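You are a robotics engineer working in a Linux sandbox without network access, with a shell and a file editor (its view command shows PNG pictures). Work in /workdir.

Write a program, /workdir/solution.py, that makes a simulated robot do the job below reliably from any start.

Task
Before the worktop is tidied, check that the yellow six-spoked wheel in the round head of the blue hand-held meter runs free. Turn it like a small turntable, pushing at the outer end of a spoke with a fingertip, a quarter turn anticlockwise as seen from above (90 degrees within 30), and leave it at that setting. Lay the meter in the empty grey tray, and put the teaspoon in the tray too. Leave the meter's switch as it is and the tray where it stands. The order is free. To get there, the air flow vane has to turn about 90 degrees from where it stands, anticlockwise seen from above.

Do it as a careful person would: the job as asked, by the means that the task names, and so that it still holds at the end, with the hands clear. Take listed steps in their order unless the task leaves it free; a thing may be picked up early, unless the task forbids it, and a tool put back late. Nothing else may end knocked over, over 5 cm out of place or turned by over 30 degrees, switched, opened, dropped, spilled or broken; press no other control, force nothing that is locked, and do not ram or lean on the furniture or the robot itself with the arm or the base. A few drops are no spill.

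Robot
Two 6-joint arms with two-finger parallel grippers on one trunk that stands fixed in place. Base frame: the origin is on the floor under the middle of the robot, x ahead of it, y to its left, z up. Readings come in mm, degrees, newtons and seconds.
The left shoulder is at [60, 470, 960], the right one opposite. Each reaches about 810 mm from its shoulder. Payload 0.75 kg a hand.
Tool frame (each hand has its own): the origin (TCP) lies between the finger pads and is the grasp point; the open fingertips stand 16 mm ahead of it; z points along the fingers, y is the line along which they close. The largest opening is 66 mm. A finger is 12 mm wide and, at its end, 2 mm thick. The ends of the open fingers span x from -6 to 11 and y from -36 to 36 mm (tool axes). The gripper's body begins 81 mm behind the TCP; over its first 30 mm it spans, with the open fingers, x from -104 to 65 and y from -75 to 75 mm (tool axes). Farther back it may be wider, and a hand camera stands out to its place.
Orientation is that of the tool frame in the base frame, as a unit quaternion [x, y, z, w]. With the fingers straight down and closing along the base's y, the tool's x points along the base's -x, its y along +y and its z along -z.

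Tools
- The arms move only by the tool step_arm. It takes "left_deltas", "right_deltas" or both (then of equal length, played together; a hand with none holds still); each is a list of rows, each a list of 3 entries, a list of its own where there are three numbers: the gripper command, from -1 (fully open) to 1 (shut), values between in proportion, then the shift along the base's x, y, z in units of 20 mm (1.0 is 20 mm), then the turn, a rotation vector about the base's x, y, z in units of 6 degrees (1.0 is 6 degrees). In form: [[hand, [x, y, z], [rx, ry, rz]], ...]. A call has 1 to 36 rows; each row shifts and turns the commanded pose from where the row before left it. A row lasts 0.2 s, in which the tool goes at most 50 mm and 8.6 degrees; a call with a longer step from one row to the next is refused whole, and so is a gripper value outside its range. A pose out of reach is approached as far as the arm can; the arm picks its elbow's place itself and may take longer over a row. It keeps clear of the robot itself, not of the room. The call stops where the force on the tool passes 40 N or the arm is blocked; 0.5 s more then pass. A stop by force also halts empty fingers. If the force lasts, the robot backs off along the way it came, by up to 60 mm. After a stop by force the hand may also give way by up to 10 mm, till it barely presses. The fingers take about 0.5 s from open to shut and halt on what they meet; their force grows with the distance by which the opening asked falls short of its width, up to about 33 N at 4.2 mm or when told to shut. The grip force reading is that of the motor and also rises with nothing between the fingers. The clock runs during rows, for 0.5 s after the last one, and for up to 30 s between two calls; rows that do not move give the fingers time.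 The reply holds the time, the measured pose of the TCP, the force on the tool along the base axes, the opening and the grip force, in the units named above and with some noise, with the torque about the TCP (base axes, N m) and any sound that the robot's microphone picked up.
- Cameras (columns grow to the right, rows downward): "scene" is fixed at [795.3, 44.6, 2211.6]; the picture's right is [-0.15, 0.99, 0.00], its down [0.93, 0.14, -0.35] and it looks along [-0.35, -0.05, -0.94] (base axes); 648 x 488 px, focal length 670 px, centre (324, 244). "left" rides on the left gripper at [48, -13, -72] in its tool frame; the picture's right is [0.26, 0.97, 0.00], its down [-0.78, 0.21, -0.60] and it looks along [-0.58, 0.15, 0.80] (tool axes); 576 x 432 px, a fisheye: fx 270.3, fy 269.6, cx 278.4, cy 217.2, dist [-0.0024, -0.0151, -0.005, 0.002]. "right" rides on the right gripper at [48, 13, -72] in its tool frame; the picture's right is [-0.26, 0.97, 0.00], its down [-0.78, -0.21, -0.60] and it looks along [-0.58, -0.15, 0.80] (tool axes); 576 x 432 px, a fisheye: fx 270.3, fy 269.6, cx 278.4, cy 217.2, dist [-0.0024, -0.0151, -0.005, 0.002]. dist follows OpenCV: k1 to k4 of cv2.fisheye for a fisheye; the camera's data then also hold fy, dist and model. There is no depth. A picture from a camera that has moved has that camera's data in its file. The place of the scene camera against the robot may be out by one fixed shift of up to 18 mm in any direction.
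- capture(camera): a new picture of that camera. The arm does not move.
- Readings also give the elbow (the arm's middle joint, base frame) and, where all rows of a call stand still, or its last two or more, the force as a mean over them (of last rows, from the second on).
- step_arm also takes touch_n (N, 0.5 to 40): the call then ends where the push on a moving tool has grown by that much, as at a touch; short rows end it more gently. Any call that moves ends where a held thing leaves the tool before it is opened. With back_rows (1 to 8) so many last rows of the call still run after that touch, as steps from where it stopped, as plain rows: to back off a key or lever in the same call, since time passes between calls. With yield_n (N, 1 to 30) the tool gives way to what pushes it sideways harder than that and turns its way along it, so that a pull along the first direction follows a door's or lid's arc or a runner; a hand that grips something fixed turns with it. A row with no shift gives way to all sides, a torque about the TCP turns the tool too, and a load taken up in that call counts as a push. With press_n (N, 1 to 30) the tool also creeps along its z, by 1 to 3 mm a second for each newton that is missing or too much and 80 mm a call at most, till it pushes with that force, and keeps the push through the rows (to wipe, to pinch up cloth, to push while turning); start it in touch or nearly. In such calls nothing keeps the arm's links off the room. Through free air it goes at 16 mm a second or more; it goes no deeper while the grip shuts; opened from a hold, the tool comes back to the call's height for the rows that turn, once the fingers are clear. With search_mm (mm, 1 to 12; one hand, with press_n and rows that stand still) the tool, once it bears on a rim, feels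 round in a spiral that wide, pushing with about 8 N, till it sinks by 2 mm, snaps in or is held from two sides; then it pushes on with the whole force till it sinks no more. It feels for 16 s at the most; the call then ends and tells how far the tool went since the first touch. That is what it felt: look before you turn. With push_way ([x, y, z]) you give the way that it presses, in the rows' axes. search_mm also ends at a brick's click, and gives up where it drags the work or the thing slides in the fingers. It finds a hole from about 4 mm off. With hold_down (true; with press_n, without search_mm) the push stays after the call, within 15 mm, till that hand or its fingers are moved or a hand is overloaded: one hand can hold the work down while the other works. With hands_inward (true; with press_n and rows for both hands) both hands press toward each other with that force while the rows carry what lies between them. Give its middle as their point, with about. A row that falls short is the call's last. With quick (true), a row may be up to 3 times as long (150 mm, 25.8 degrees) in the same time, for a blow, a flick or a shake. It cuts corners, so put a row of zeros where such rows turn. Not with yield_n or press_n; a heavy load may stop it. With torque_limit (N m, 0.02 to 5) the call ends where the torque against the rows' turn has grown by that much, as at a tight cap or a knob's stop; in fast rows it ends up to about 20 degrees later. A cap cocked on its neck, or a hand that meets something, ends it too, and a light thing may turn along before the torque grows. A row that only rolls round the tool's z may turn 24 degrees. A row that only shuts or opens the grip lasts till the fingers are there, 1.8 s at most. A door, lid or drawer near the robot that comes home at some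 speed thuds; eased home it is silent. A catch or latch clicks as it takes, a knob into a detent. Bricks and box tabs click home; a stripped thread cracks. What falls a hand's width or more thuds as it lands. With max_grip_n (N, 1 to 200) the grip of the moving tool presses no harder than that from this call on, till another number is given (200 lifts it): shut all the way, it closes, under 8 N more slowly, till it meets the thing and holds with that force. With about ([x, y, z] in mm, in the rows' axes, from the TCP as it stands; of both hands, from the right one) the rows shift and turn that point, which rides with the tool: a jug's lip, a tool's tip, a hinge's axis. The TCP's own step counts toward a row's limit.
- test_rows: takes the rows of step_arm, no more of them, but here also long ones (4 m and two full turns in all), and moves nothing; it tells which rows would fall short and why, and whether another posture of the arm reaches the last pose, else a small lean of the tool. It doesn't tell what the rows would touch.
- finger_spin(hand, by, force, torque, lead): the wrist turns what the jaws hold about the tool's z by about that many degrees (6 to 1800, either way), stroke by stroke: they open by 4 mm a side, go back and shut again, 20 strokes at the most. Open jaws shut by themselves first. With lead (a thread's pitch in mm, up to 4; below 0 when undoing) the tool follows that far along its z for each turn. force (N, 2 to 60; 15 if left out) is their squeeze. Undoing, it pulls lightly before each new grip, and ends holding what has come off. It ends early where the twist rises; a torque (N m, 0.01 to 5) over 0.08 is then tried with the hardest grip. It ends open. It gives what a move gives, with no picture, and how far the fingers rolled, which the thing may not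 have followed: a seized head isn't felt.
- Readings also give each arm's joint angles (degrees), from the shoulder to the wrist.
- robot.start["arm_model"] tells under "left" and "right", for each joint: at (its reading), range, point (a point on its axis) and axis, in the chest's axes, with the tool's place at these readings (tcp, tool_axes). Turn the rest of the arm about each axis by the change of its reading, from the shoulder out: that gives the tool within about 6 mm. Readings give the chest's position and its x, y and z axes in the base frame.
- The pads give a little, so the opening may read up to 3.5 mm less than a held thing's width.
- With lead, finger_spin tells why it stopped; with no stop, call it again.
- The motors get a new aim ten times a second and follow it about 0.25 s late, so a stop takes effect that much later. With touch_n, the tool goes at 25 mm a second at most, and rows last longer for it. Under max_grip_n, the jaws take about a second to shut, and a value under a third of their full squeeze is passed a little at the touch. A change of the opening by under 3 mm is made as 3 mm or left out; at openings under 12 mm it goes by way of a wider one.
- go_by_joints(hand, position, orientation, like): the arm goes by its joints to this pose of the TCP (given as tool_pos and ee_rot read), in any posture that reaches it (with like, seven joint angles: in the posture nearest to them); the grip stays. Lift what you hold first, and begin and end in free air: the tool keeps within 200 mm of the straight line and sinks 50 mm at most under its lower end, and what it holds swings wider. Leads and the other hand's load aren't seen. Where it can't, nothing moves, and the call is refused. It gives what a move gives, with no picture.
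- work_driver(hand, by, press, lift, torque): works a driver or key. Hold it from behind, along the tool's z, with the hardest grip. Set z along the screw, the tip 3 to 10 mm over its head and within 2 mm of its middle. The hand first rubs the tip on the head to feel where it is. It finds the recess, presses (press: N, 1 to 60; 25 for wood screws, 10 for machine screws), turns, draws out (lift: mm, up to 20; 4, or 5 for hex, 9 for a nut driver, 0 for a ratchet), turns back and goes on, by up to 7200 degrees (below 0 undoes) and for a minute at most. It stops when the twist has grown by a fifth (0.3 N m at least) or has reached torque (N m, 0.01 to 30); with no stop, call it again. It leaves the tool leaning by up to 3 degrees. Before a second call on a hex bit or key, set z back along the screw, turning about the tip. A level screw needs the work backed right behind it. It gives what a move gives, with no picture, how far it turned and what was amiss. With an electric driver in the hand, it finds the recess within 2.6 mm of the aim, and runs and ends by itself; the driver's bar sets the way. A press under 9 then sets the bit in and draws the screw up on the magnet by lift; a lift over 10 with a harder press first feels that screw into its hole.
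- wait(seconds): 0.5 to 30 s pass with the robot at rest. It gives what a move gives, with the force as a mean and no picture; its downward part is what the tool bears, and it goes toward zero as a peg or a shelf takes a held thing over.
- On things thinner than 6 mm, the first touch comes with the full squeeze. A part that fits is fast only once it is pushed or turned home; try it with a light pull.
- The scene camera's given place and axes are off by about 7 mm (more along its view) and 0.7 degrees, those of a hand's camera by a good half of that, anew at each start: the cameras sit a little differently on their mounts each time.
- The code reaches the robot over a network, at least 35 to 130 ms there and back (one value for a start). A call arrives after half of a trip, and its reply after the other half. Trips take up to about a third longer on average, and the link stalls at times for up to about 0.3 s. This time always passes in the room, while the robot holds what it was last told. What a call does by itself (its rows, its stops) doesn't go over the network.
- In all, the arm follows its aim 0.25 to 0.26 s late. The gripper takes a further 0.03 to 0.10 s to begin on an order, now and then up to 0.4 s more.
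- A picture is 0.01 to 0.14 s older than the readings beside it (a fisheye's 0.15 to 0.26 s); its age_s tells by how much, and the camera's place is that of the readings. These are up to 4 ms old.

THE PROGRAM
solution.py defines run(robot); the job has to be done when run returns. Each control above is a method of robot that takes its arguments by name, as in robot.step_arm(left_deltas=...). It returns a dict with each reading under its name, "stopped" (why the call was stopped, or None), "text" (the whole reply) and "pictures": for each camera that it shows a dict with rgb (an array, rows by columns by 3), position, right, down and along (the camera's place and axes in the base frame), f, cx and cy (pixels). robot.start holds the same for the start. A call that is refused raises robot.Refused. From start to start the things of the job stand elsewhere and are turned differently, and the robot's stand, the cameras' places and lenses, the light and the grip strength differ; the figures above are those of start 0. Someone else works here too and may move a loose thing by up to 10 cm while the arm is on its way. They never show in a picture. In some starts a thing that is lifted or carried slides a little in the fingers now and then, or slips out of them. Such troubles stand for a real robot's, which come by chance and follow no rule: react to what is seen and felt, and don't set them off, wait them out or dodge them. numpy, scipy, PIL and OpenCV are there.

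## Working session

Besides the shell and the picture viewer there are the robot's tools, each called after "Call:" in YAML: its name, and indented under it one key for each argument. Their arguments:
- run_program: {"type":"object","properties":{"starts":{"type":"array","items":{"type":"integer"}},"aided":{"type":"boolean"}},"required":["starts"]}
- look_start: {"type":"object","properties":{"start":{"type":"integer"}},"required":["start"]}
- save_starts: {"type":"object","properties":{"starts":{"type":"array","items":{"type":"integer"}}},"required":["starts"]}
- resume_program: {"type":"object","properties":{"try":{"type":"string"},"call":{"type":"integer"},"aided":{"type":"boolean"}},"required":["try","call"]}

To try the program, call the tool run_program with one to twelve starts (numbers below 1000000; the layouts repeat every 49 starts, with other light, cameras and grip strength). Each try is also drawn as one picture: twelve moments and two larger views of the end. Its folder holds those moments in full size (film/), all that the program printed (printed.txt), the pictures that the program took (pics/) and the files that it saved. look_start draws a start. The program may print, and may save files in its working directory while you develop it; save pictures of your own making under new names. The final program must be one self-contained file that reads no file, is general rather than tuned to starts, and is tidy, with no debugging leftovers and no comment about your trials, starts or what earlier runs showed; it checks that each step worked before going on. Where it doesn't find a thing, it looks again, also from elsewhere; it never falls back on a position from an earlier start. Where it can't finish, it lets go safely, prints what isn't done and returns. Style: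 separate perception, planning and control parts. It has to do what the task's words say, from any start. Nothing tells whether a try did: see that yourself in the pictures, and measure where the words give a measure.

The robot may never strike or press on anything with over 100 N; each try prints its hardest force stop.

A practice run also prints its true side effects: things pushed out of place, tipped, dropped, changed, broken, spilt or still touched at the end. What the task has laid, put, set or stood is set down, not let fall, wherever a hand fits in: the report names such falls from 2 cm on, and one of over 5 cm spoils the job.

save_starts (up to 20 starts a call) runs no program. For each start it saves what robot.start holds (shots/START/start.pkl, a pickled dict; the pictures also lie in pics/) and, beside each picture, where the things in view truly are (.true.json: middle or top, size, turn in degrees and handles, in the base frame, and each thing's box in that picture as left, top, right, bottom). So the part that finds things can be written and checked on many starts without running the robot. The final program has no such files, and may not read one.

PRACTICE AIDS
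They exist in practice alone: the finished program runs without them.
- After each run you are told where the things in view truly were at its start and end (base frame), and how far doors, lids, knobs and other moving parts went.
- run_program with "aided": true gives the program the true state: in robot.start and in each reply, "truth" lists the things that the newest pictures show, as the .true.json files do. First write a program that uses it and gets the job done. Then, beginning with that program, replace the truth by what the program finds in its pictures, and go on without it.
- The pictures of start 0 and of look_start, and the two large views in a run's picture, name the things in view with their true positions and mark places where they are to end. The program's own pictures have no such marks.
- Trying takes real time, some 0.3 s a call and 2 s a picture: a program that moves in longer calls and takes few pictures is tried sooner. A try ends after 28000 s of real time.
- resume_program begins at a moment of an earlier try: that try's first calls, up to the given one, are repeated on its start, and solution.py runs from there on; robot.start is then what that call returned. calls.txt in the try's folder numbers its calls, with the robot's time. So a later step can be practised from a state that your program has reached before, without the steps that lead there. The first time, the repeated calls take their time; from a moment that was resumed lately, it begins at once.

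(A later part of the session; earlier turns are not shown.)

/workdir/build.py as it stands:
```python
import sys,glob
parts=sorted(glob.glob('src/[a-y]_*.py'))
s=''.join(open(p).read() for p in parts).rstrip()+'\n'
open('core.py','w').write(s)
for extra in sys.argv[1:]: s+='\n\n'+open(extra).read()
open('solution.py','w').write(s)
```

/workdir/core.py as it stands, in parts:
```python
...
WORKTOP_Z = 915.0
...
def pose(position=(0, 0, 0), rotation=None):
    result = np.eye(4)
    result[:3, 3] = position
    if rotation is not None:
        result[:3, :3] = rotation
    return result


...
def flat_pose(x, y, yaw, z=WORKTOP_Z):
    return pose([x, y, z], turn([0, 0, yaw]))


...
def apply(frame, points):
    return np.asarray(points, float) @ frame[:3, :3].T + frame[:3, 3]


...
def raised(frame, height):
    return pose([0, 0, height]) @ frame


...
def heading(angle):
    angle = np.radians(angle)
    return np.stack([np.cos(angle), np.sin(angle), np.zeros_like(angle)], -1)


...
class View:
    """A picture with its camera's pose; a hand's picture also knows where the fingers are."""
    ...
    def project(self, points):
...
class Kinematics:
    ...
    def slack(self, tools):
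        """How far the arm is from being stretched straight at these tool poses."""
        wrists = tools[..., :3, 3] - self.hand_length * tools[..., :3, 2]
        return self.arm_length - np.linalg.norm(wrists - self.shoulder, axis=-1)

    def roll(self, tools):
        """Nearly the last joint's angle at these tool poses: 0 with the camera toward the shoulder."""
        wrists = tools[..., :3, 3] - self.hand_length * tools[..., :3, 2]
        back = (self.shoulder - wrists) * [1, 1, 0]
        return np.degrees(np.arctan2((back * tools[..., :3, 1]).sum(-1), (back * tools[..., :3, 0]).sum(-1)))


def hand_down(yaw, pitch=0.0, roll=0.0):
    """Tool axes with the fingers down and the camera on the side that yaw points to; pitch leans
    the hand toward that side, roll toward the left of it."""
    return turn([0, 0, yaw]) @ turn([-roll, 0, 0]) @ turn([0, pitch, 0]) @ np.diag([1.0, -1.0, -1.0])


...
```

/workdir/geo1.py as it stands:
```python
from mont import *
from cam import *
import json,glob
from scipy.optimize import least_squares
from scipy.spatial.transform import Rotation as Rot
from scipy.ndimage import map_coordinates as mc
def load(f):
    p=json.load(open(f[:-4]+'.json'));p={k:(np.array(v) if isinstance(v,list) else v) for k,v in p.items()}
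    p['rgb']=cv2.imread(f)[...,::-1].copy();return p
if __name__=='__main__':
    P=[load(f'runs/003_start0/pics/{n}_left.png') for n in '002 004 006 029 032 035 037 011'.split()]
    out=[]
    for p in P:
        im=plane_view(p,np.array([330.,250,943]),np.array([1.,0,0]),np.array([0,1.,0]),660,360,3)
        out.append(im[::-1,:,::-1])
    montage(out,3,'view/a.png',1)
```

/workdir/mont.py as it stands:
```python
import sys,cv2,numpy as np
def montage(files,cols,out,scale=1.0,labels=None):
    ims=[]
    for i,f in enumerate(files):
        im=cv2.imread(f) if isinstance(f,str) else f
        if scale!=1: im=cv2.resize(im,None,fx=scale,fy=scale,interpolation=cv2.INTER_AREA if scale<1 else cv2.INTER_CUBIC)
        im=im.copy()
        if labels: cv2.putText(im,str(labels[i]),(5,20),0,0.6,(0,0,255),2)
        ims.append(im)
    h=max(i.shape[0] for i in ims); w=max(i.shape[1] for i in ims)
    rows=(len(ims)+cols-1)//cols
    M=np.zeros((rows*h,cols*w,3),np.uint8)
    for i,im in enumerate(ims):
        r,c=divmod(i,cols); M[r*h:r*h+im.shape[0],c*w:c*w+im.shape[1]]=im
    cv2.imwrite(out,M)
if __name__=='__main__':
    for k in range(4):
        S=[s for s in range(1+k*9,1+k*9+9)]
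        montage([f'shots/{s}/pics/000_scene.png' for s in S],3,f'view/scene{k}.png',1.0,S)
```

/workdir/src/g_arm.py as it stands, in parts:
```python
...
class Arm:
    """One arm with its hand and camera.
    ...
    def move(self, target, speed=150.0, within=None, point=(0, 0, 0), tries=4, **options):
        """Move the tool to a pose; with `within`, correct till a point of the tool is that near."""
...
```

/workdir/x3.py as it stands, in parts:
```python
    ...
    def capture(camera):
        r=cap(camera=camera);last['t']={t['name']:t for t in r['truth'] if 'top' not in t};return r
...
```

View /workdir/view/a.png

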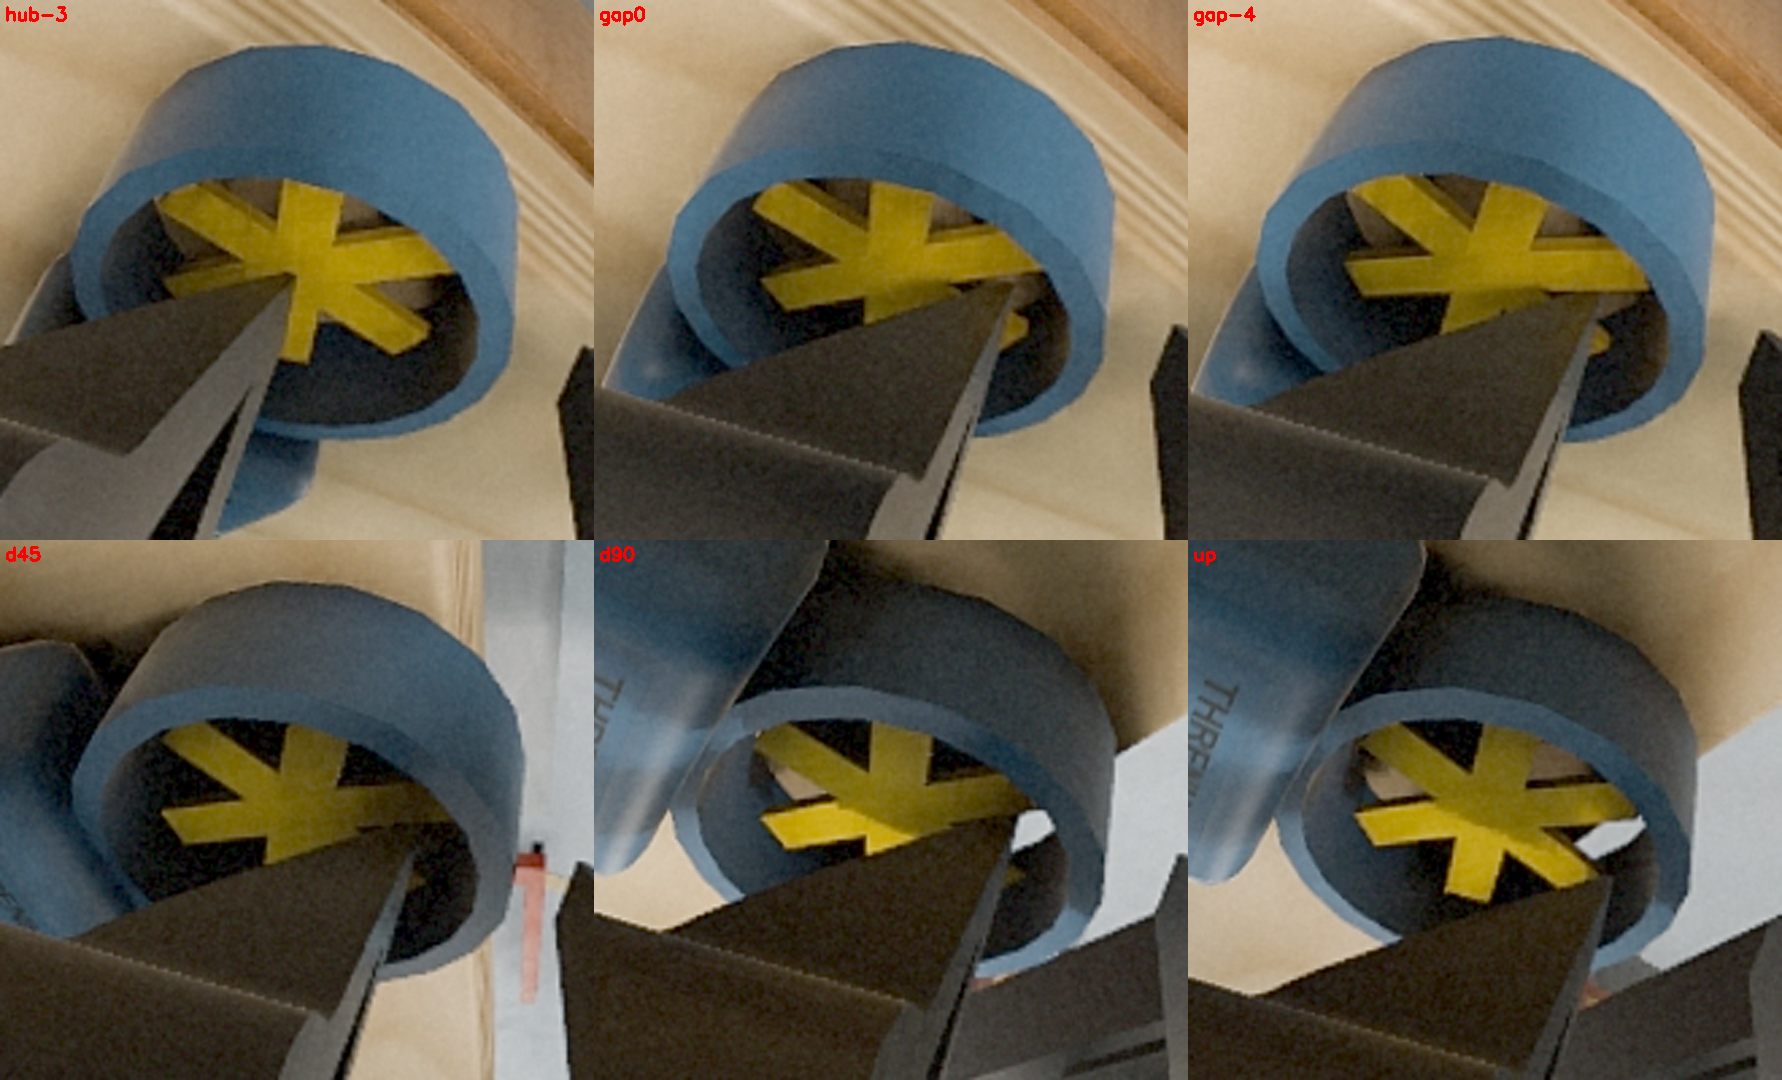

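```bash
cd /workdir && cat > x4.py <<'E'
import pickle
def run(robot):
    T={t['name']:t for t in robot.start['truth'] if 'top' not in t}
    L,R=Arm(robot,'left'),Arm(robot,'right');LOG=[]
    def upd(r):
        T.update({t['name']:t for t in r['truth'] if 'top' not in t})
    def look(arm,tag):
        v=arm.look();LOG.append((tag,v.picture,arm.tool,arm.mount,arm.opening,arm.side,dict(T)))
    L.move(pose([250,560,1130],hand_down(205)));R.move(pose([250,-560,1130],hand_down(155)))
    r=robot.capture(camera='scene');upd(r);LOG.append(('scene',r['pictures']['scene'],None,None,None,None,dict(T)))
    look(R,'park');look(L,'park')
    s=T['teaspoon'];S=flat_pose(*s['centre'][:2],s['yaw'])
    t=T['door kit tray'];
    def toward(arm,p):
        d=arm.kinematics.shoulder-p;return np.degrees(np.arctan2(d[1],d[0]))
    def survey(arm,p,h,tag):
        p=np.r_[p[:2],WORKTOP_Z];y=toward(arm,p)
        for back in range(0,300,10):
            P=pose(p+heading(y)*back+[0,0,h],hand_down(y,back/12))
            if arm.kinematics.slack(P)>25:break
        arm.move(P);look(arm,tag)
    survey(R,S[:3,3],150,'spoon_high')
    for yaw in sorted((0,180),key=lambda y:-abs(R.kinematics.roll(S@pose([0,0,0],hand_down(y))))):
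        for z in (90,40):
            for pitch in (0,15,-15,30,-30):
                P=S@pose([-10,0,z],hand_down(yaw,pitch))
                if R.kinematics.slack(P)>15 and abs(R.kinematics.roll(P))<170:
                    R.move(P);look(R,'spoon%d_%d'%(z,yaw));break
        R.move(raised(R.tool,50))
    survey(R,np.array(t['centre']),150,'tray_high');survey(R,np.array(t['centre']),90,'tray_low')
    R.move(pose([250,-560,1130],hand_down(155)))
    survey(L,np.array(T['air flow meter']['centre']),150,'meter_high')
    survey(L,np.array(t['centre']),150,'tray_high');survey(L,np.array(t['centre']),90,'tray_low')
    pickle.dump(LOG,open('log.pkl','wb'))
E
python build.py x4.py && python -c "import solution"
```

```text
(no output)
```

Call:
run_program:
  starts: [1,7,14,17,25,32]
  aided: true

```text
start 1: the program ran to its end; ended at 46 s after 28 calls; force stops 0; side effects: none; picture: runs/009_start1/film.png
truly, at the start (base frame, mm): air flow vane middle [493.0, 223.0, 925.0], turned to -0.0 degrees (shut 0.0, open 360.0); air flow meter middle [494.0, 284.0, 929.0], turned 179.0 degrees; door kit tray top [393.0, 61.0, 918.0], turned -12.0 degrees; teaspoon middle [389.0, -128.0, 922.0], turned 109.0 degrees; air flow meter switch middle [494.0, 344.0, 956.0], turned to -0.0 degrees (shut 0.0, open 50.0); door kit tray middle [393.0, 61.0, 935.0], turned -12.0 degrees; oak knob middle [555.0, 360.0, 929.0], turned -90.0 degrees; first wood screw middle [600.0, 260.0, 973.0], slid to -0.0 (shut 0.0, open 20.0); driver battery release key middle [611.0, 464.0, 951.0], turned to -0.0 degrees (shut 0.0, open 14.0); battery pack middle [608.0, 521.0, 951.0], turned -85.0 degrees; second wood screw middle [600.0, 160.0, 973.0], slid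 to -0.0 (shut 0.0, open 20.0); fixing rail middle [600.0, 160.0, 938.0], turned -90.0 degrees; first panel cam middle [585.0, -170.0, 933.0], turned to 0.0 degrees (shut 0.0, open 180.0); third wood screw middle [600.0, 60.0, 953.0], slid to 20.5 (shut 0.0, open 20.0); first standing dowel middle [660.0, -110.0, 946.0], slid to 0.0 (shut 0.0, open 11.0); cordless driver trigger middle [724.0, 499.0, 951.0], slid to -0.0 (shut 0.0, open 7.0)
truly, at the end (base frame, mm): air flow vane middle [493.0, 223.0, 925.0], turned to -0.0 degrees (shut 0.0, open 360.0); air flow meter middle [494.0, 284.0, 929.0], turned 179.0 degrees; door kit tray top [393.0, 61.0, 918.0], turned -12.0 degrees; teaspoon middle [389.0, -128.0, 922.0], turned 109.0 degrees; door kit tray middle [393.0, 61.0, 935.0], turned -12.0 degrees; third wood screw middle [600.0, 60.0, 953.0], slid to 20.5 (shut 0.0, open 20.0); second wood screw middle [600.0, 160.0, 973.0], slid to -0.0 (shut 0.0, open 20.0); fixing rail middle [600.0, 160.0, 938.0], turned -90.0 degrees; first wood screw middle [600.0, 260.0, 973.0], slid to -0.0 (shut 0.0, open 20.0); air flow meter switch middle [494.0, 344.0, 956.0], turned to -0.0 degrees (shut 0.0, open 50.0); first panel cam middle [585.0, -170.0, 933.0], turned to 0.0 degrees (shut 0.0, open 180.0); first standing dowel middle [660.0, -110.0, 946.0], slid to 0.0 (shut 0.0, open 11.0); cross screwdriver middle [700.0, 140.0, 929.0], turned -87.0 degrees; oak knob middle [555.0, 360.0, 929.0], turned -90.0 degrees; drawer side panel middle [620.0, -230.0, 924.0], turned -90.0 degrees; moisture meter switch middle [597.0, -525.0, 956.0], turned to -0.0 degrees (shut 0.0, open 50.0)
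truly, parts that move: air flow vane turns from 0 (shut) to 360 (open) degrees: -0 at the start, -0 to -0 on the way, -0 at the end; air flow meter switch turns from 0 (shut) to 50 (open) degrees: -0 at the start, -0 to -0 on the way, -0 at the end; first wood screw slides from 0 (shut) to 20 (open) mm: -0 at the start, -0 to -0 on the way, -0 at the end; driver battery release key turns from 0 (shut) to 14 (open) degrees: -0 at the start, -0 to -0 on the way, -0 at the end; second wood screw slides from 0 (shut) to 20 (open) mm: -0 at the start, -0 to -0 on the way, -0 at the end; first panel cam turns from 0 (shut) to 180 (open) degrees: 0 at the start, 0 to 0 on the way, 0 at the end; third wood screw slides from 0 (shut) to 20 (open) mm: 20.5 at the start, 20.5 to 20.5 on the way, 20.5 at the end; first standing dowel slides from 0 (shut) to 11 (open) mm: 0 at the start, 0 to 0 on the way, 0 at the end

start 7: the program ran to its end; ended at 46 s after 28 calls; force stops 0; side effects: none; picture: runs/009_start7/film.png
truly, at the start (base frame, mm): air flow vane middle [513.0, 240.0, 925.0], turned to -0.0 degrees (shut 0.0, open 360.0); air flow meter middle [453.0, 231.0, 929.0], turned -82.0 degrees; door kit tray top [475.0, -104.0, 918.0], turned -91.0 degrees; teaspoon middle [398.0, -342.0, 922.0], turned -63.0 degrees; air flow meter switch middle [393.0, 222.0, 956.0], turned to -0.0 degrees (shut 0.0, open 50.0); door kit tray middle [475.0, -104.0, 935.0], turned -91.0 degrees; oak knob middle [605.0, 260.0, 929.0], turned -90.0 degrees; first wood screw middle [650.0, 160.0, 973.0], slid to -0.0 (shut 0.0, open 20.0); second wood screw middle [650.0, 60.0, 973.0], slid to -0.0 (shut 0.0, open 20.0); fixing rail middle [650.0, 60.0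, 938.0], turned -90.0 degrees; third wood screw middle [650.0, -40.0, 953.0], slid to 20.5 (shut 0.0, open 20.0); driver battery release key middle [661.0, 363.0, 951.0], turned to -0.0 degrees (shut 0.0, open 14.0)
truly, at the end (base frame, mm): air flow vane middle [513.0, 240.0, 925.0], turned to -0.0 degrees (shut 0.0, open 360.0); air flow meter middle [453.0, 231.0, 929.0], turned -82.0 degrees; door kit tray top [475.0, -104.0, 918.0], turned -91.0 degrees; teaspoon middle [398.0, -342.0, 922.0], turned -63.0 degrees; door kit tray middle [475.0, -104.0, 935.0], turned -91.0 degrees; air flow meter switch middle [393.0, 222.0, 956.0], turned to -0.0 degrees (shut 0.0, open 50.0); second wood screw middle [650.0, 60.0, 973.0], slid to -0.0 (shut 0.0, open 20.0); third wood screw middle [650.0, -40.0, 953.0], slid to 20.5 (shut 0.0, open 20.0); fixing rail middle [650.0, 60.0, 938.0], turned -90.0 degrees; first wood screw middle [650.0, 160.0, 973.0], slid to -0.0 (shut 0.0, open 20.0); oak knob middle [605.0, 260.0, 929.0], turned -90.0 degrees; cross screwdriver middle [750.0, 40.0, 929.0], turned -87.0 degrees; first standing dowel middle [710.0, -210.0, 946.0], slid to 0.0 (shut 0.0, open 11.0); driver battery release key middle [661.0, 363.0, 951.0], turned to -0.0 degrees (shut 0.0, open 14.0); moisture meter switch middle [647.0, -626.0, 956.0], turned to -0.0 degrees (shut 0.0, open 50.0); drawer side panel middle [670.0, -330.0, 924.0], turned -90.0 degrees
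truly, parts that move: air flow vane turns from 0 (shut) to 360 (open) degrees: -0 at the start, -0 to -0 on the way, -0 at the end; air flow meter switch turns from 0 (shut) to 50 (open) degrees: -0 at the start, -0 to -0 on the way, -0 at the end; first wood screw slides from 0 (shut) to 20 (open) mm: -0 at the start, -0 to -0 on the way, -0 at the end; second wood screw slides from 0 (shut) to 20 (open) mm: -0 at the start, -0 to -0 on the way, -0 at the end; third wood screw slides from 0 (shut) to 20 (open) mm: 20.5 at the start, 20.5 to 20.5 on the way, 20.5 at the end; driver battery release key turns from 0 (shut) to 14 (open) degrees: -0 at the start, -0 to -0 on the way, -0 at the end; moisture meter switch turns from 0 (shut) to 50 (open) degrees: -0 at the start, -0 to -0 on the way, -0 at the end; second standing dowel slides from 0 (shut) to 11 (open) mm: 0 at the start, 0 to 0 on the way, 0 at the end

start 14: the program ran to its end; ended at 46 s after 28 calls; force stops 0; side effects: none; picture: runs/009_start14/film.png
truly, at the start (base frame, mm): air flow vane middle [401.0, 329.0, 925.0], turned to -0.0 degrees (shut 0.0, open 360.0); air flow meter middle [456.0, 302.0, 929.0], turned 64.0 degrees; door kit tray top [394.0, -30.0, 918.0], turned 7.0 degrees; teaspoon middle [505.0, -259.0, 922.0], turned -129.0 degrees; door kit tray middle [394.0, -30.0, 935.0], turned 7.0 degrees; air flow meter switch middle [510.0, 276.0, 956.0], turned to -0.0 degrees (shut 0.0, open 50.0); second wood screw middle [650.0, 160.0, 973.0], slid to -0.0 (shut 0.0, open 20.0); first wood screw middle [650.0, 260.0, 973.0], slid to -0.0 (shut 0.0, open 20.0); fixing rail middle [650.0, 160.0, 938.0], turned -90.0 degrees; oak knob middle [605.0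, 360.0, 929.0], turned -90.0 degrees; first panel cam middle [635.0, -170.0, 933.0], turned to 0.0 degrees (shut 0.0, open 180.0)
truly, at the end (base frame, mm): air flow vane middle [401.0, 329.0, 925.0], turned to -0.0 degrees (shut 0.0, open 360.0); air flow meter middle [456.0, 302.0, 929.0], turned 64.0 degrees; door kit tray top [394.0, -30.0, 918.0], turned 7.0 degrees; teaspoon middle [505.0, -259.0, 922.0], turned -129.0 degrees; door kit tray middle [394.0, -30.0, 935.0], turned 7.0 degrees; air flow meter switch middle [510.0, 276.0, 956.0], turned to -0.0 degrees (shut 0.0, open 50.0); second wood screw middle [650.0, 160.0, 973.0], slid to -0.0 (shut 0.0, open 20.0); fixing rail middle [650.0, 160.0, 938.0], turned -90.0 degrees; first panel cam middle [635.0, -170.0, 933.0], turned to 0.0 degrees (shut 0.0, open 180.0); first wood screw middle [650.0, 260.0, 973.0], slid to -0.0 (shut 0.0, open 20.0); first standing dowel middle [710.0, -110.0, 946.0], slid to 0.0 (shut 0.0, open 11.0); drawer side panel middle [670.0, -230.0, 924.0], turned -90.0 degrees; second panel cam middle [635.0, -290.0, 933.0], turned to 0.0 degrees (shut 0.0, open 180.0); oak knob middle [605.0, 360.0, 929.0], turned -90.0 degrees; cross screwdriver middle [750.0, 140.0, 929.0], turned -87.0 degrees; moisture meter switch middle [647.0, -526.0, 956.0], turned to -0.0 degrees (shut 0.0, open 50.0)
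truly, parts that move: air flow vane turns from 0 (shut) to 360 (open) degrees: -0 at the start, -0 to -0 on the way, -0 at the end; air flow meter switch turns from 0 (shut) to 50 (open) degrees: -0 at the start, -0 to -0 on the way, -0 at the end; second wood screw slides from 0 (shut) to 20 (open) mm: -0 at the start, -0 to -0 on the way, -0 at the end; first wood screw slides from 0 (shut) to 20 (open) mm: -0 at the start, -0 to -0 on the way, -0 at the end; first panel cam turns from 0 (shut) to 180 (open) degrees: 0 at the start, 0 to 0 on the way, 0 at the end; moisture meter switch turns from 0 (shut) to 50 (open) degrees: -0 at the start, -0 to -0 on the way, -0 at the end; second panel cam turns from 0 (shut) to 180 (open) degrees: 0 at the start, 0 to 0 on the way, 0 at the end; second standing dowel slides from 0 (shut) to 11 (open) mm: 0 at the start, 0 to 0 on the way, 0 at the end

start 17: the program ran to its end; ended at 46 s after 28 calls; force stops 0; side effects: none; picture: runs/009_start17/film.png
truly, at the start (base frame, mm): air flow vane middle [398.0, 278.0, 925.0], turned to -0.0 degrees (shut 0.0, open 360.0); air flow meter middle [387.0, 217.0, 929.0], turned -10.0 degrees; door kit tray top [359.0, 16.0, 918.0], turned -3.0 degrees; teaspoon middle [319.0, -239.0, 922.0], turned -117.0 degrees; air flow meter switch middle [376.0, 158.0, 956.0], turned to -0.0 degrees (shut 0.0, open 50.0); door kit tray middle [359.0, 16.0, 935.0], turned -3.0 degrees; first wood screw middle [600.0, 210.0, 973.0], slid to -0.0 (shut 0.0, open 20.0); oak knob middle [555.0, 310.0, 929.0], turned -90.0 degrees; second wood screw middle [600.0, 110.0, 973.0], slid to -0.0 (shut 0.0, open 20.0); fixing rail middle [600.0, 110.0, 938.0],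 turned -90.0 degrees; first panel cam middle [585.0, -220.0, 933.0], turned to 0.0 degrees (shut 0.0, open 180.0); driver battery release key middle [611.0, 414.0, 951.0], turned to -0.0 degrees (shut 0.0, open 14.0); first standing dowel middle [660.0, -160.0, 946.0], slid to 0.0 (shut 0.0, open 11.0); second panel cam middle [585.0, -340.0, 933.0], turned to 0.0 degrees (shut 0.0, open 180.0); drawer side panel middle [620.0, -280.0, 924.0], turned -90.0 degrees; battery pack middle [608.0, 471.0, 951.0], turned -85.0 degrees
truly, at the end (base frame, mm): air flow vane middle [398.0, 278.0, 925.0], turned to -0.0 degrees (shut 0.0, open 360.0); air flow meter middle [387.0, 217.0, 929.0], turned -10.0 degrees; door kit tray top [359.0, 16.0, 918.0], turned -3.0 degrees; teaspoon middle [319.0, -239.0, 922.0], turned -117.0 degrees; door kit tray middle [359.0, 16.0, 935.0], turned -3.0 degrees; air flow meter switch middle [376.0, 158.0, 956.0], turned to -0.0 degrees (shut 0.0, open 50.0); fixing rail middle [600.0, 110.0, 938.0], turned -90.0 degrees; first wood screw middle [600.0, 210.0, 973.0], slid to -0.0 (shut 0.0, open 20.0); first panel cam middle [585.0, -220.0, 933.0], turned to 0.0 degrees (shut 0.0, open 180.0); first standing dowel middle [660.0, -160.0, 946.0], slid to 0.0 (shut 0.0, open 11.0); moisture meter switch middle [597.0, -575.0, 956.0], turned to -0.0 degrees (shut 0.0, open 50.0); drawer side panel middle [620.0, -280.0, 924.0], turned -90.0 degrees; moisture meter middle [638.0, -581.0, 929.0], turned -98.0 degrees
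truly, parts that move: air flow vane turns from 0 (shut) to 360 (open) degrees: -0 at the start, -0 to -0 on the way, -0 at the end; air flow meter switch turns from 0 (shut) to 50 (open) degrees: -0 at the start, -0 to -0 on the way, -0 at the end; first wood screw slides from 0 (shut) to 20 (open) mm: -0 at the start, -0 to -0 on the way, -0 at the end; second wood screw slides from 0 (shut) to 20 (open) mm: -0 at the start, -0 to -0 on the way, -0 at the end; first panel cam turns from 0 (shut) to 180 (open) degrees: 0 at the start, 0 to 0 on the way, 0 at the end; driver battery release key turns from 0 (shut) to 14 (open) degrees: -0 at the start, -0 to -0 on the way, -0 at the end; first standing dowel slides from 0 (shut) to 11 (open) mm: 0 at the start, 0 to 0 on the way, 0 at the end; second panel cam turns from 0 (shut) to 180 (open) degrees: 0 at the start, 0 to 0 on the way, 0 at the end

start 25: the program ran to its end; ended at 47 s after 28 calls; force stops 0; side effects: none; picture: runs/009_start25/film.png
truly, at the start (base frame, mm): air flow vane middle [574.0, 316.0, 925.0], turned to -0.0 degrees (shut 0.0, open 360.0); air flow meter middle [514.0, 328.0, 929.0], turned -102.0 degrees; door kit tray top [509.0, 83.0, 918.0], turned -120.0 degrees; teaspoon middle [577.0, -228.0, 922.0], turned -112.0 degrees; door kit tray middle [509.0, 83.0, 935.0], turned -120.0 degrees; first panel cam middle [685.0, -120.0, 933.0], turned to 0.0 degrees (shut 0.0, open 180.0); cabinet leg middle [680.0, 730.0, 955.0], turned -90.0 degrees
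truly, at the end (base frame, mm): air flow vane middle [574.0, 316.0, 925.0], turned to -0.0 degrees (shut 0.0, open 360.0); air flow meter middle [514.0, 328.0, 929.0], turned -102.0 degrees; door kit tray top [509.0, 83.0, 918.0], turned -120.0 degrees; teaspoon middle [577.0, -228.0, 922.0], turned -112.0 degrees; door kit tray middle [509.0, 83.0, 935.0], turned -120.0 degrees; air flow meter switch middle [455.0, 341.0, 956.0], turned to -0.0 degrees (shut 0.0, open 50.0); third wood screw middle [700.0, 110.0, 953.0], slid to 20.5 (shut 0.0, open 20.0); second wood screw middle [700.0, 210.0, 973.0], slid to -0.0 (shut 0.0, open 20.0); fixing rail middle [700.0, 210.0, 938.0], turned -90.0 degrees; first panel cam middle [685.0, -120.0, 933.0], turned to 0.0 degrees (shut 0.0, open 180.0); oak knob middle [655.0, 410.0, 929.0], turned -90.0 degrees; first standing dowel middle [760.0, -60.0, 946.0], slid to 0.0 (shut 0.0, open 11.0); cross screwdriver middle [800.0, 190.0, 929.0], turned -87.0 degrees; drawer side panel middle [720.0, -180.0, 924.0], turned -90.0 degrees; second panel cam middle [685.0, -240.0, 933.0], turned to 0.0 degrees (shut 0.0, open 180.0)
truly, parts that move: air flow vane turns from 0 (shut) to 360 (open) degrees: -0 at the start, -0 to -0 on the way, -0 at the end; first panel cam turns from 0 (shut) to 180 (open) degrees: 0 at the start, 0 to 0 on the way, 0 at the end; air flow meter switch turns from 0 (shut) to 50 (open) degrees: -0 at the start, -0 to -0 on the way, -0 at the end; second panel cam turns from 0 (shut) to 180 (open) degrees: 0 at the start, 0 to 0 on the way, 0 at the end; moisture meter switch turns from 0 (shut) to 50 (open) degrees: -0 at the start, -0 to -0 on the way, -0 at the end; second standing dowel slides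 from 0 (shut) to 11 (open) mm: 0 at the start, 0 to 0 on the way, 0 at the end; first standing dowel slides from 0 (shut) to 11 (open) mm: 0 at the start, 0 to 0 on the way, 0 at the end; second wood screw slides from 0 (shut) to 20 (open) mm: -0 at the start, -0 to -0 on the way, -0 at the end

start 32: the program ran to its end; ended at 41 s after 28 calls; force stops 0; side effects: none; picture: runs/009_start32/film.png
truly, at the start (base frame, mm): air flow vane middle [296.0, 324.0, 925.0], turned to -0.0 degrees (shut 0.0, open 360.0); air flow meter middle [346.0, 289.0, 929.0], turned 55.0 degrees; door kit tray top [390.0, 79.0, 918.0], turned 15.0 degrees; teaspoon middle [384.0, -223.0, 922.0], turned -20.0 degrees; air flow meter switch middle [396.0, 255.0, 956.0], turned to -0.0 degrees (shut 0.0, open 50.0); oak knob middle [555.0, 360.0, 929.0], turned -90.0 degrees; driver battery release key middle [611.0, 464.0, 951.0], turned to -0.0 degrees (shut 0.0, open 14.0); battery pack middle [608.0, 521.0, 951.0], turned -85.0 degrees; first wood screw middle [600.0, 260.0, 973.0], slid to -0.0 (shut 0.0, open 20.0); cabinet leg middle [580.0, 680.0, 955.0], turned -90.0 degrees; cordless driver trigger middle [724.0, 499.0, 951.0], slid to -0.0 (shut 0.0, open 7.0); fixing rail middle [600.0, 160.0, 938.0], turned -90.0 degrees; moisture meter switch middle [597.0, -525.0, 956.0], turned to -0.0 degrees (shut 0.0, open 50.0); cordless driver middle [717.0, 522.0, 951.0], turned -85.0 degrees; door kit tray middle [390.0, 79.0, 935.0], turned 15.0 degrees; driver chuck middle [778.0, 427.0, 951.0], turned to -0.0 degrees (shut 0.0, open 360.0)
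truly, at the end (base frame, mm): air flow vane middle [296.0, 324.0, 925.0], turned to -0.0 degrees (shut 0.0, open 360.0); air flow meter middle [346.0, 289.0, 929.0], turned 55.0 degrees; door kit tray top [390.0, 79.0, 918.0], turned 15.0 degrees; teaspoon middle [384.0, -223.0, 922.0], turned -20.0 degrees; door kit tray middle [390.0, 79.0, 935.0], turned 15.0 degrees; air flow meter switch middle [396.0, 255.0, 956.0], turned to -0.0 degrees (shut 0.0, open 50.0); second wood screw middle [600.0, 160.0, 973.0], slid to -0.0 (shut 0.0, open 20.0); fixing rail middle [600.0, 160.0, 938.0], turned -90.0 degrees; first wood screw middle [600.0, 260.0, 973.0], slid to -0.0 (shut 0.0, open 20.0); first panel cam middle [585.0, -170.0, 933.0], turned to 0.0 degrees (shut 0.0, open 180.0); oak knob middle [555.0, 360.0, 929.0], turned -90.0 degrees; cross screwdriver middle [700.0, 140.0, 929.0], turned -87.0 degrees; first standing dowel middle [660.0, -110.0, 946.0], slid to 0.0 (shut 0.0, open 11.0); drawer side panel middle [620.0, -230.0, 924.0], turned -90.0 degrees; moisture meter switch middle [597.0, -525.0, 956.0], turned to -0.0 degrees (shut 0.0, open 50.0); second panel cam middle [585.0, -290.0, 933.0], turned to 0.0 degrees (shut 0.0, open 180.0)
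truly, parts that move: air flow vane turns from 0 (shut) to 360 (open) degrees: -0 at the start, -0 to -0 on the way, -0 at the end; air flow meter switch turns from 0 (shut) to 50 (open) degrees: -0 at the start, -0 to -0 on the way, -0 at the end; driver battery release key turns from 0 (shut) to 14 (open) degrees: -0 at the start, -0 to -0 on the way, -0 at the end; first wood screw slides from 0 (shut) to 20 (open) mm: -0 at the start, -0 to -0 on the way, -0 at the end; cordless driver trigger slides from 0 (shut) to 7 (open) mm: -0 at the start, -0 to -0 on the way, -0 at the end; moisture meter switch turns from 0 (shut) to 50 (open) degrees: -0 at the start, -0 to -0 on the way, -0 at the end; driver chuck turns from 0 (shut) to 360 (open) degrees: -0 at the start, -0 to -0 on the way, -0 at the end; second panel cam turns from 0 (shut) to 180 (open) degrees: 0 at the start, 0 to 0 on the way, 0 at the end
```

```bash
cd /workdir && cat > v1.py <<'E'
import pickle,sys
from core import *
from mont import *
S=[1,7,14,17,25,32]
L={s:pickle.load(open(f'runs/009_start{s}/log.pkl','rb')) for s in S}
if __name__=='__main__':
    montage([L[s][0][1]['rgb'][...,::-1] for s in S],3,'view/a.png',1,S)
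    ims=[];lab=[]
    for s in S:
        for e in L[s]:
            if e[0] in('spoon90_0','spoon40_180'): ims.append(e[1]['rgb'][...,::-1]);lab.append(f'{s} {e[0]}')
    montage(ims,4,'view/b.png',0.85,lab)
E
python v1.py
```

```text
(no output)
```

View /workdir/view/a.png

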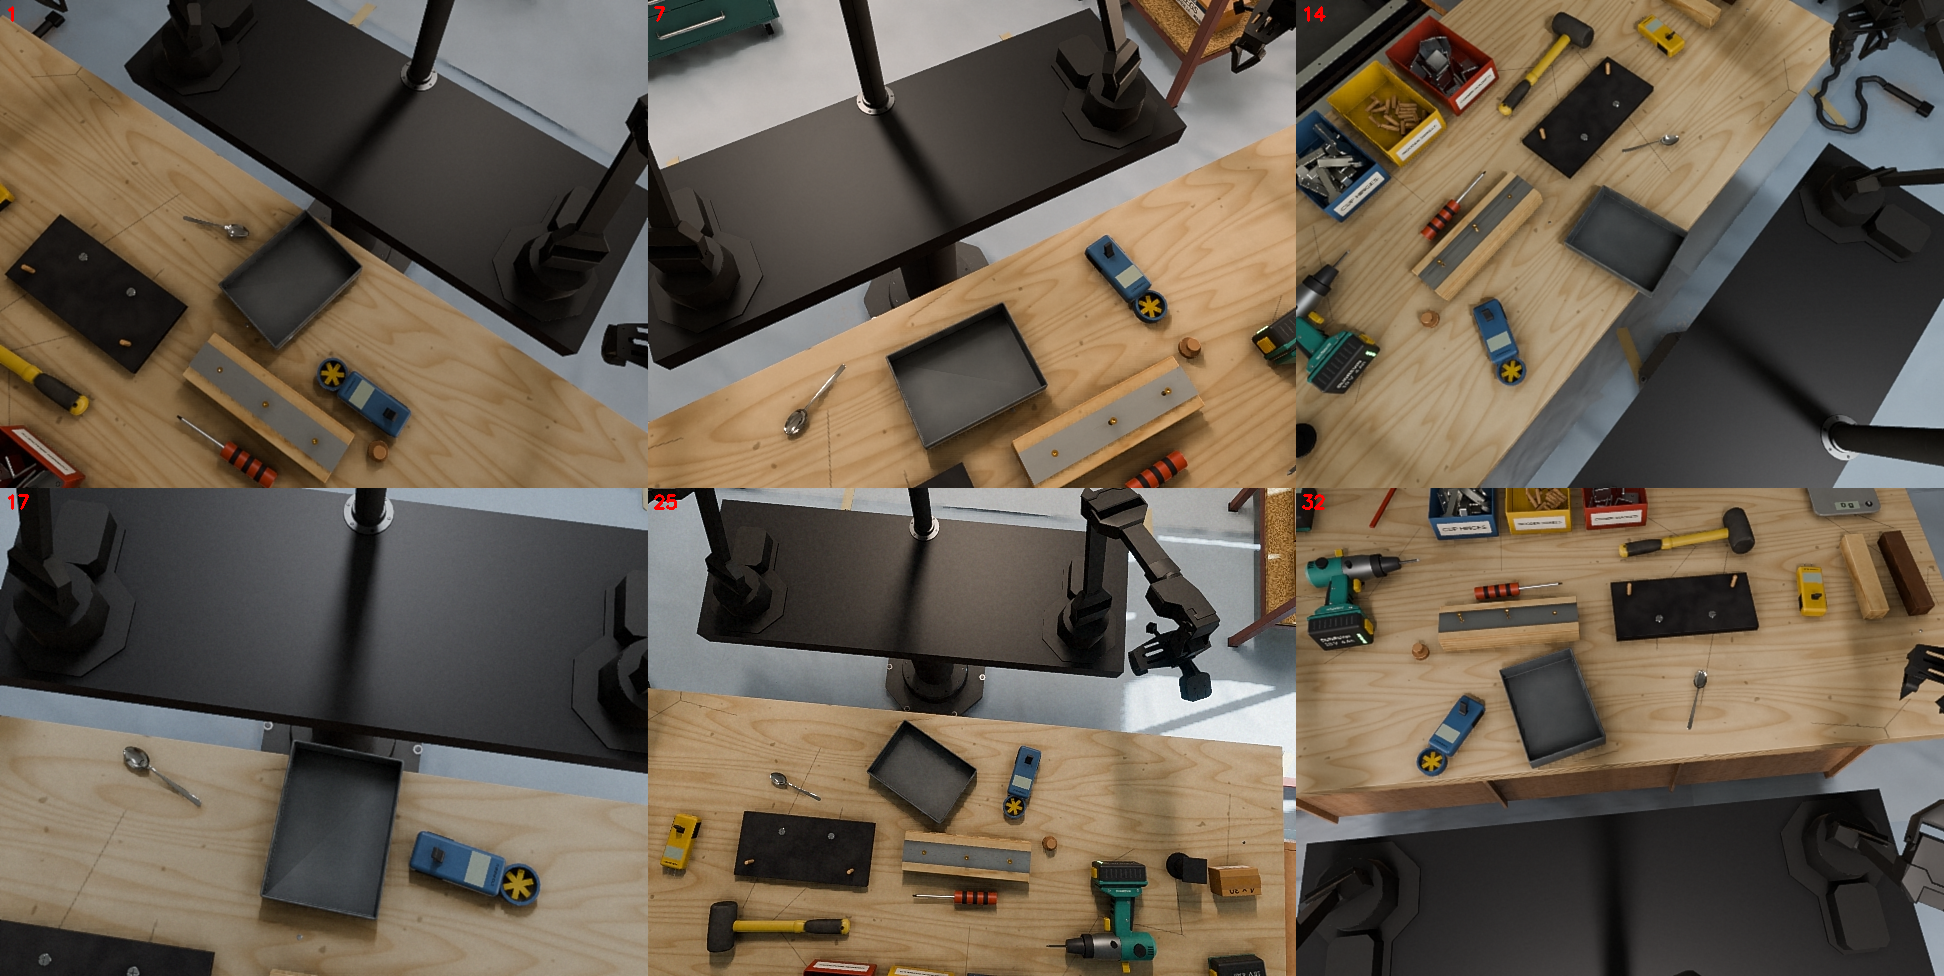

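View /workdir/view/b.png

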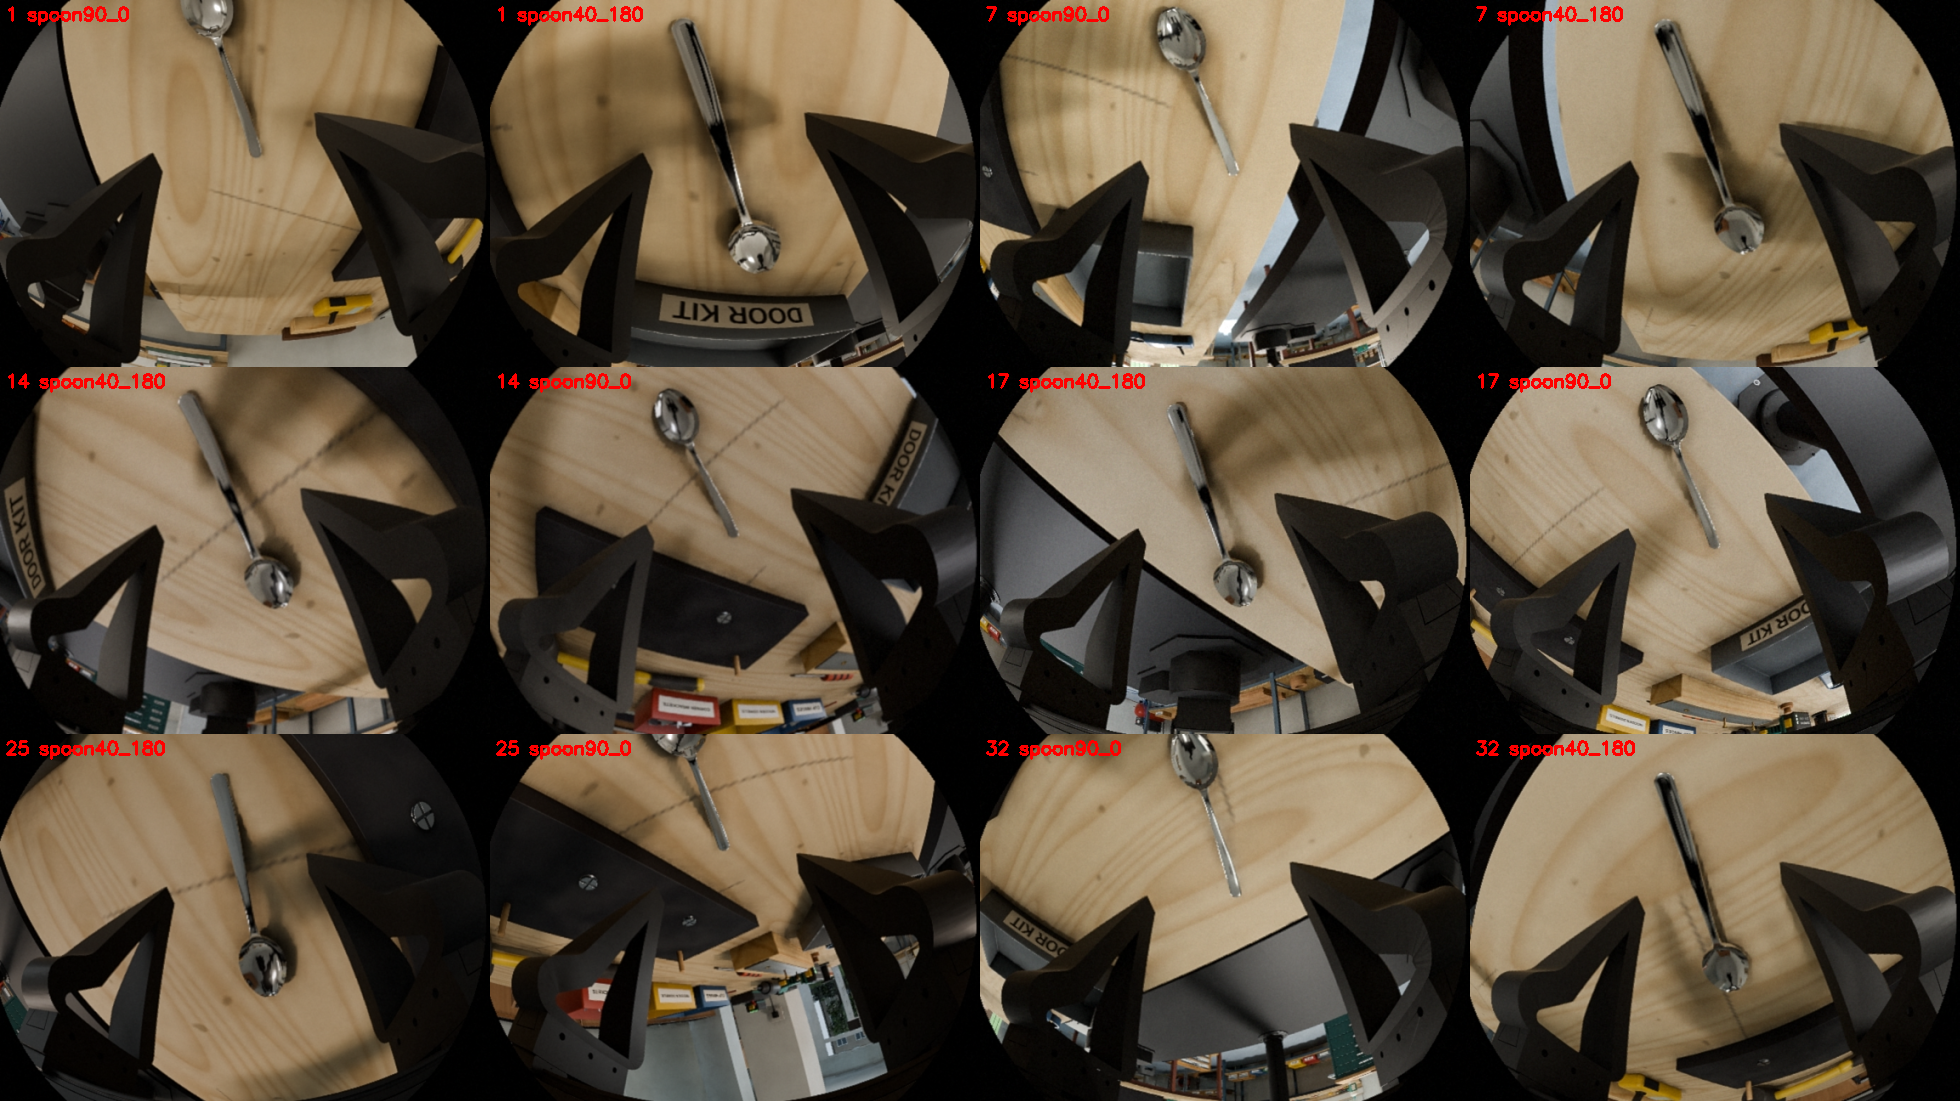

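```bash
cd /workdir && cat > v2.py <<'E'
from v1 import *
import json
from geo1 import load
def woodcol(rgb):
    r,g,b=rgb.transpose(2,0,1);w=(r-b)/(r+b+8)
    m=(w>0.1)&(w<0.45)&(g>50)
    return np.median(rgb[m],0)
def uv(rgb,wood):
    l=np.log((rgb+6)/(wood+6));return l[...,2]-l[...,0],l[...,1]-(l[...,0]+l[...,2])/2,l[...,1]
def top(view,F,hx,hy,z,s):
    X,Y=np.meshgrid(np.arange(-hx,hx,1/s),np.arange(hy,-hy,-1/s))
    P=apply(F,np.stack([X,Y,np.full_like(X,z)],-1));px=view.project(P).astype(np.float32)
    return cv2.remap(np.asarray(view.picture['rgb']),px[...,0],px[...,1],cv2.INTER_CUBIC)
if __name__=='__main__':
    out=[]
    for s in S[:4]:
        for e in L[s]:
            if e[0] in('spoon90_0','spoon90_180','spoon40_180'):
                t=e[6]['teaspoon'];v=View(e[1],e[2]@e[3]);im=top(v,flat_pose(*t['centre'][:2],t['yaw']),90,28,7,3.6)[...,::-1].copy()
                for x in range(-80,90,20): cv2.line(im,(int((x+90)*3.6),0),(int((x+90)*3.6),8),(0,0,255))
                out.append(im)
    montage(out,3,'view/a.png')
    out=[]
    for s in (1,14,25,32):
        for i in (0,-3,-1):
            e=L[s][i];v=View(e[1]);w=woodcol(v.rgb);u,vv,l=uv(v.rgb,w);print(s,e[0],w)
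            out.append(cv2.applyColorMap(np.clip(128+u*128,0,255).astype(np.uint8),cv2.COLORMAP_TURBO))
    montage(out,4,'view/b.png',.75)
E
python v2.py
```

```text
1 scene [140.73503 112.18311  75.92744]
1 meter_high [143.85062 115.06224  76.57887]
1 tray_low [139.01427 111.63101  74.78992]
14 scene [156.60591 131.81233  95.38307]
14 meter_high [172.35852 148.59291 114.36886]
14 tray_low [159.15627 136.40874 103.22193]
25 scene [152.0248   122.264824  86.09367 ]
25 meter_high [141.32843  115.78697   81.758835]
25 tray_low [140.06342 115.19095  81.95877]
32 scene [153.3823   126.06483   91.990456]
32 meter_high [168.12643 142.32565 107.85978]
32 tray_low [144.66081  119.42335   87.243416]
```

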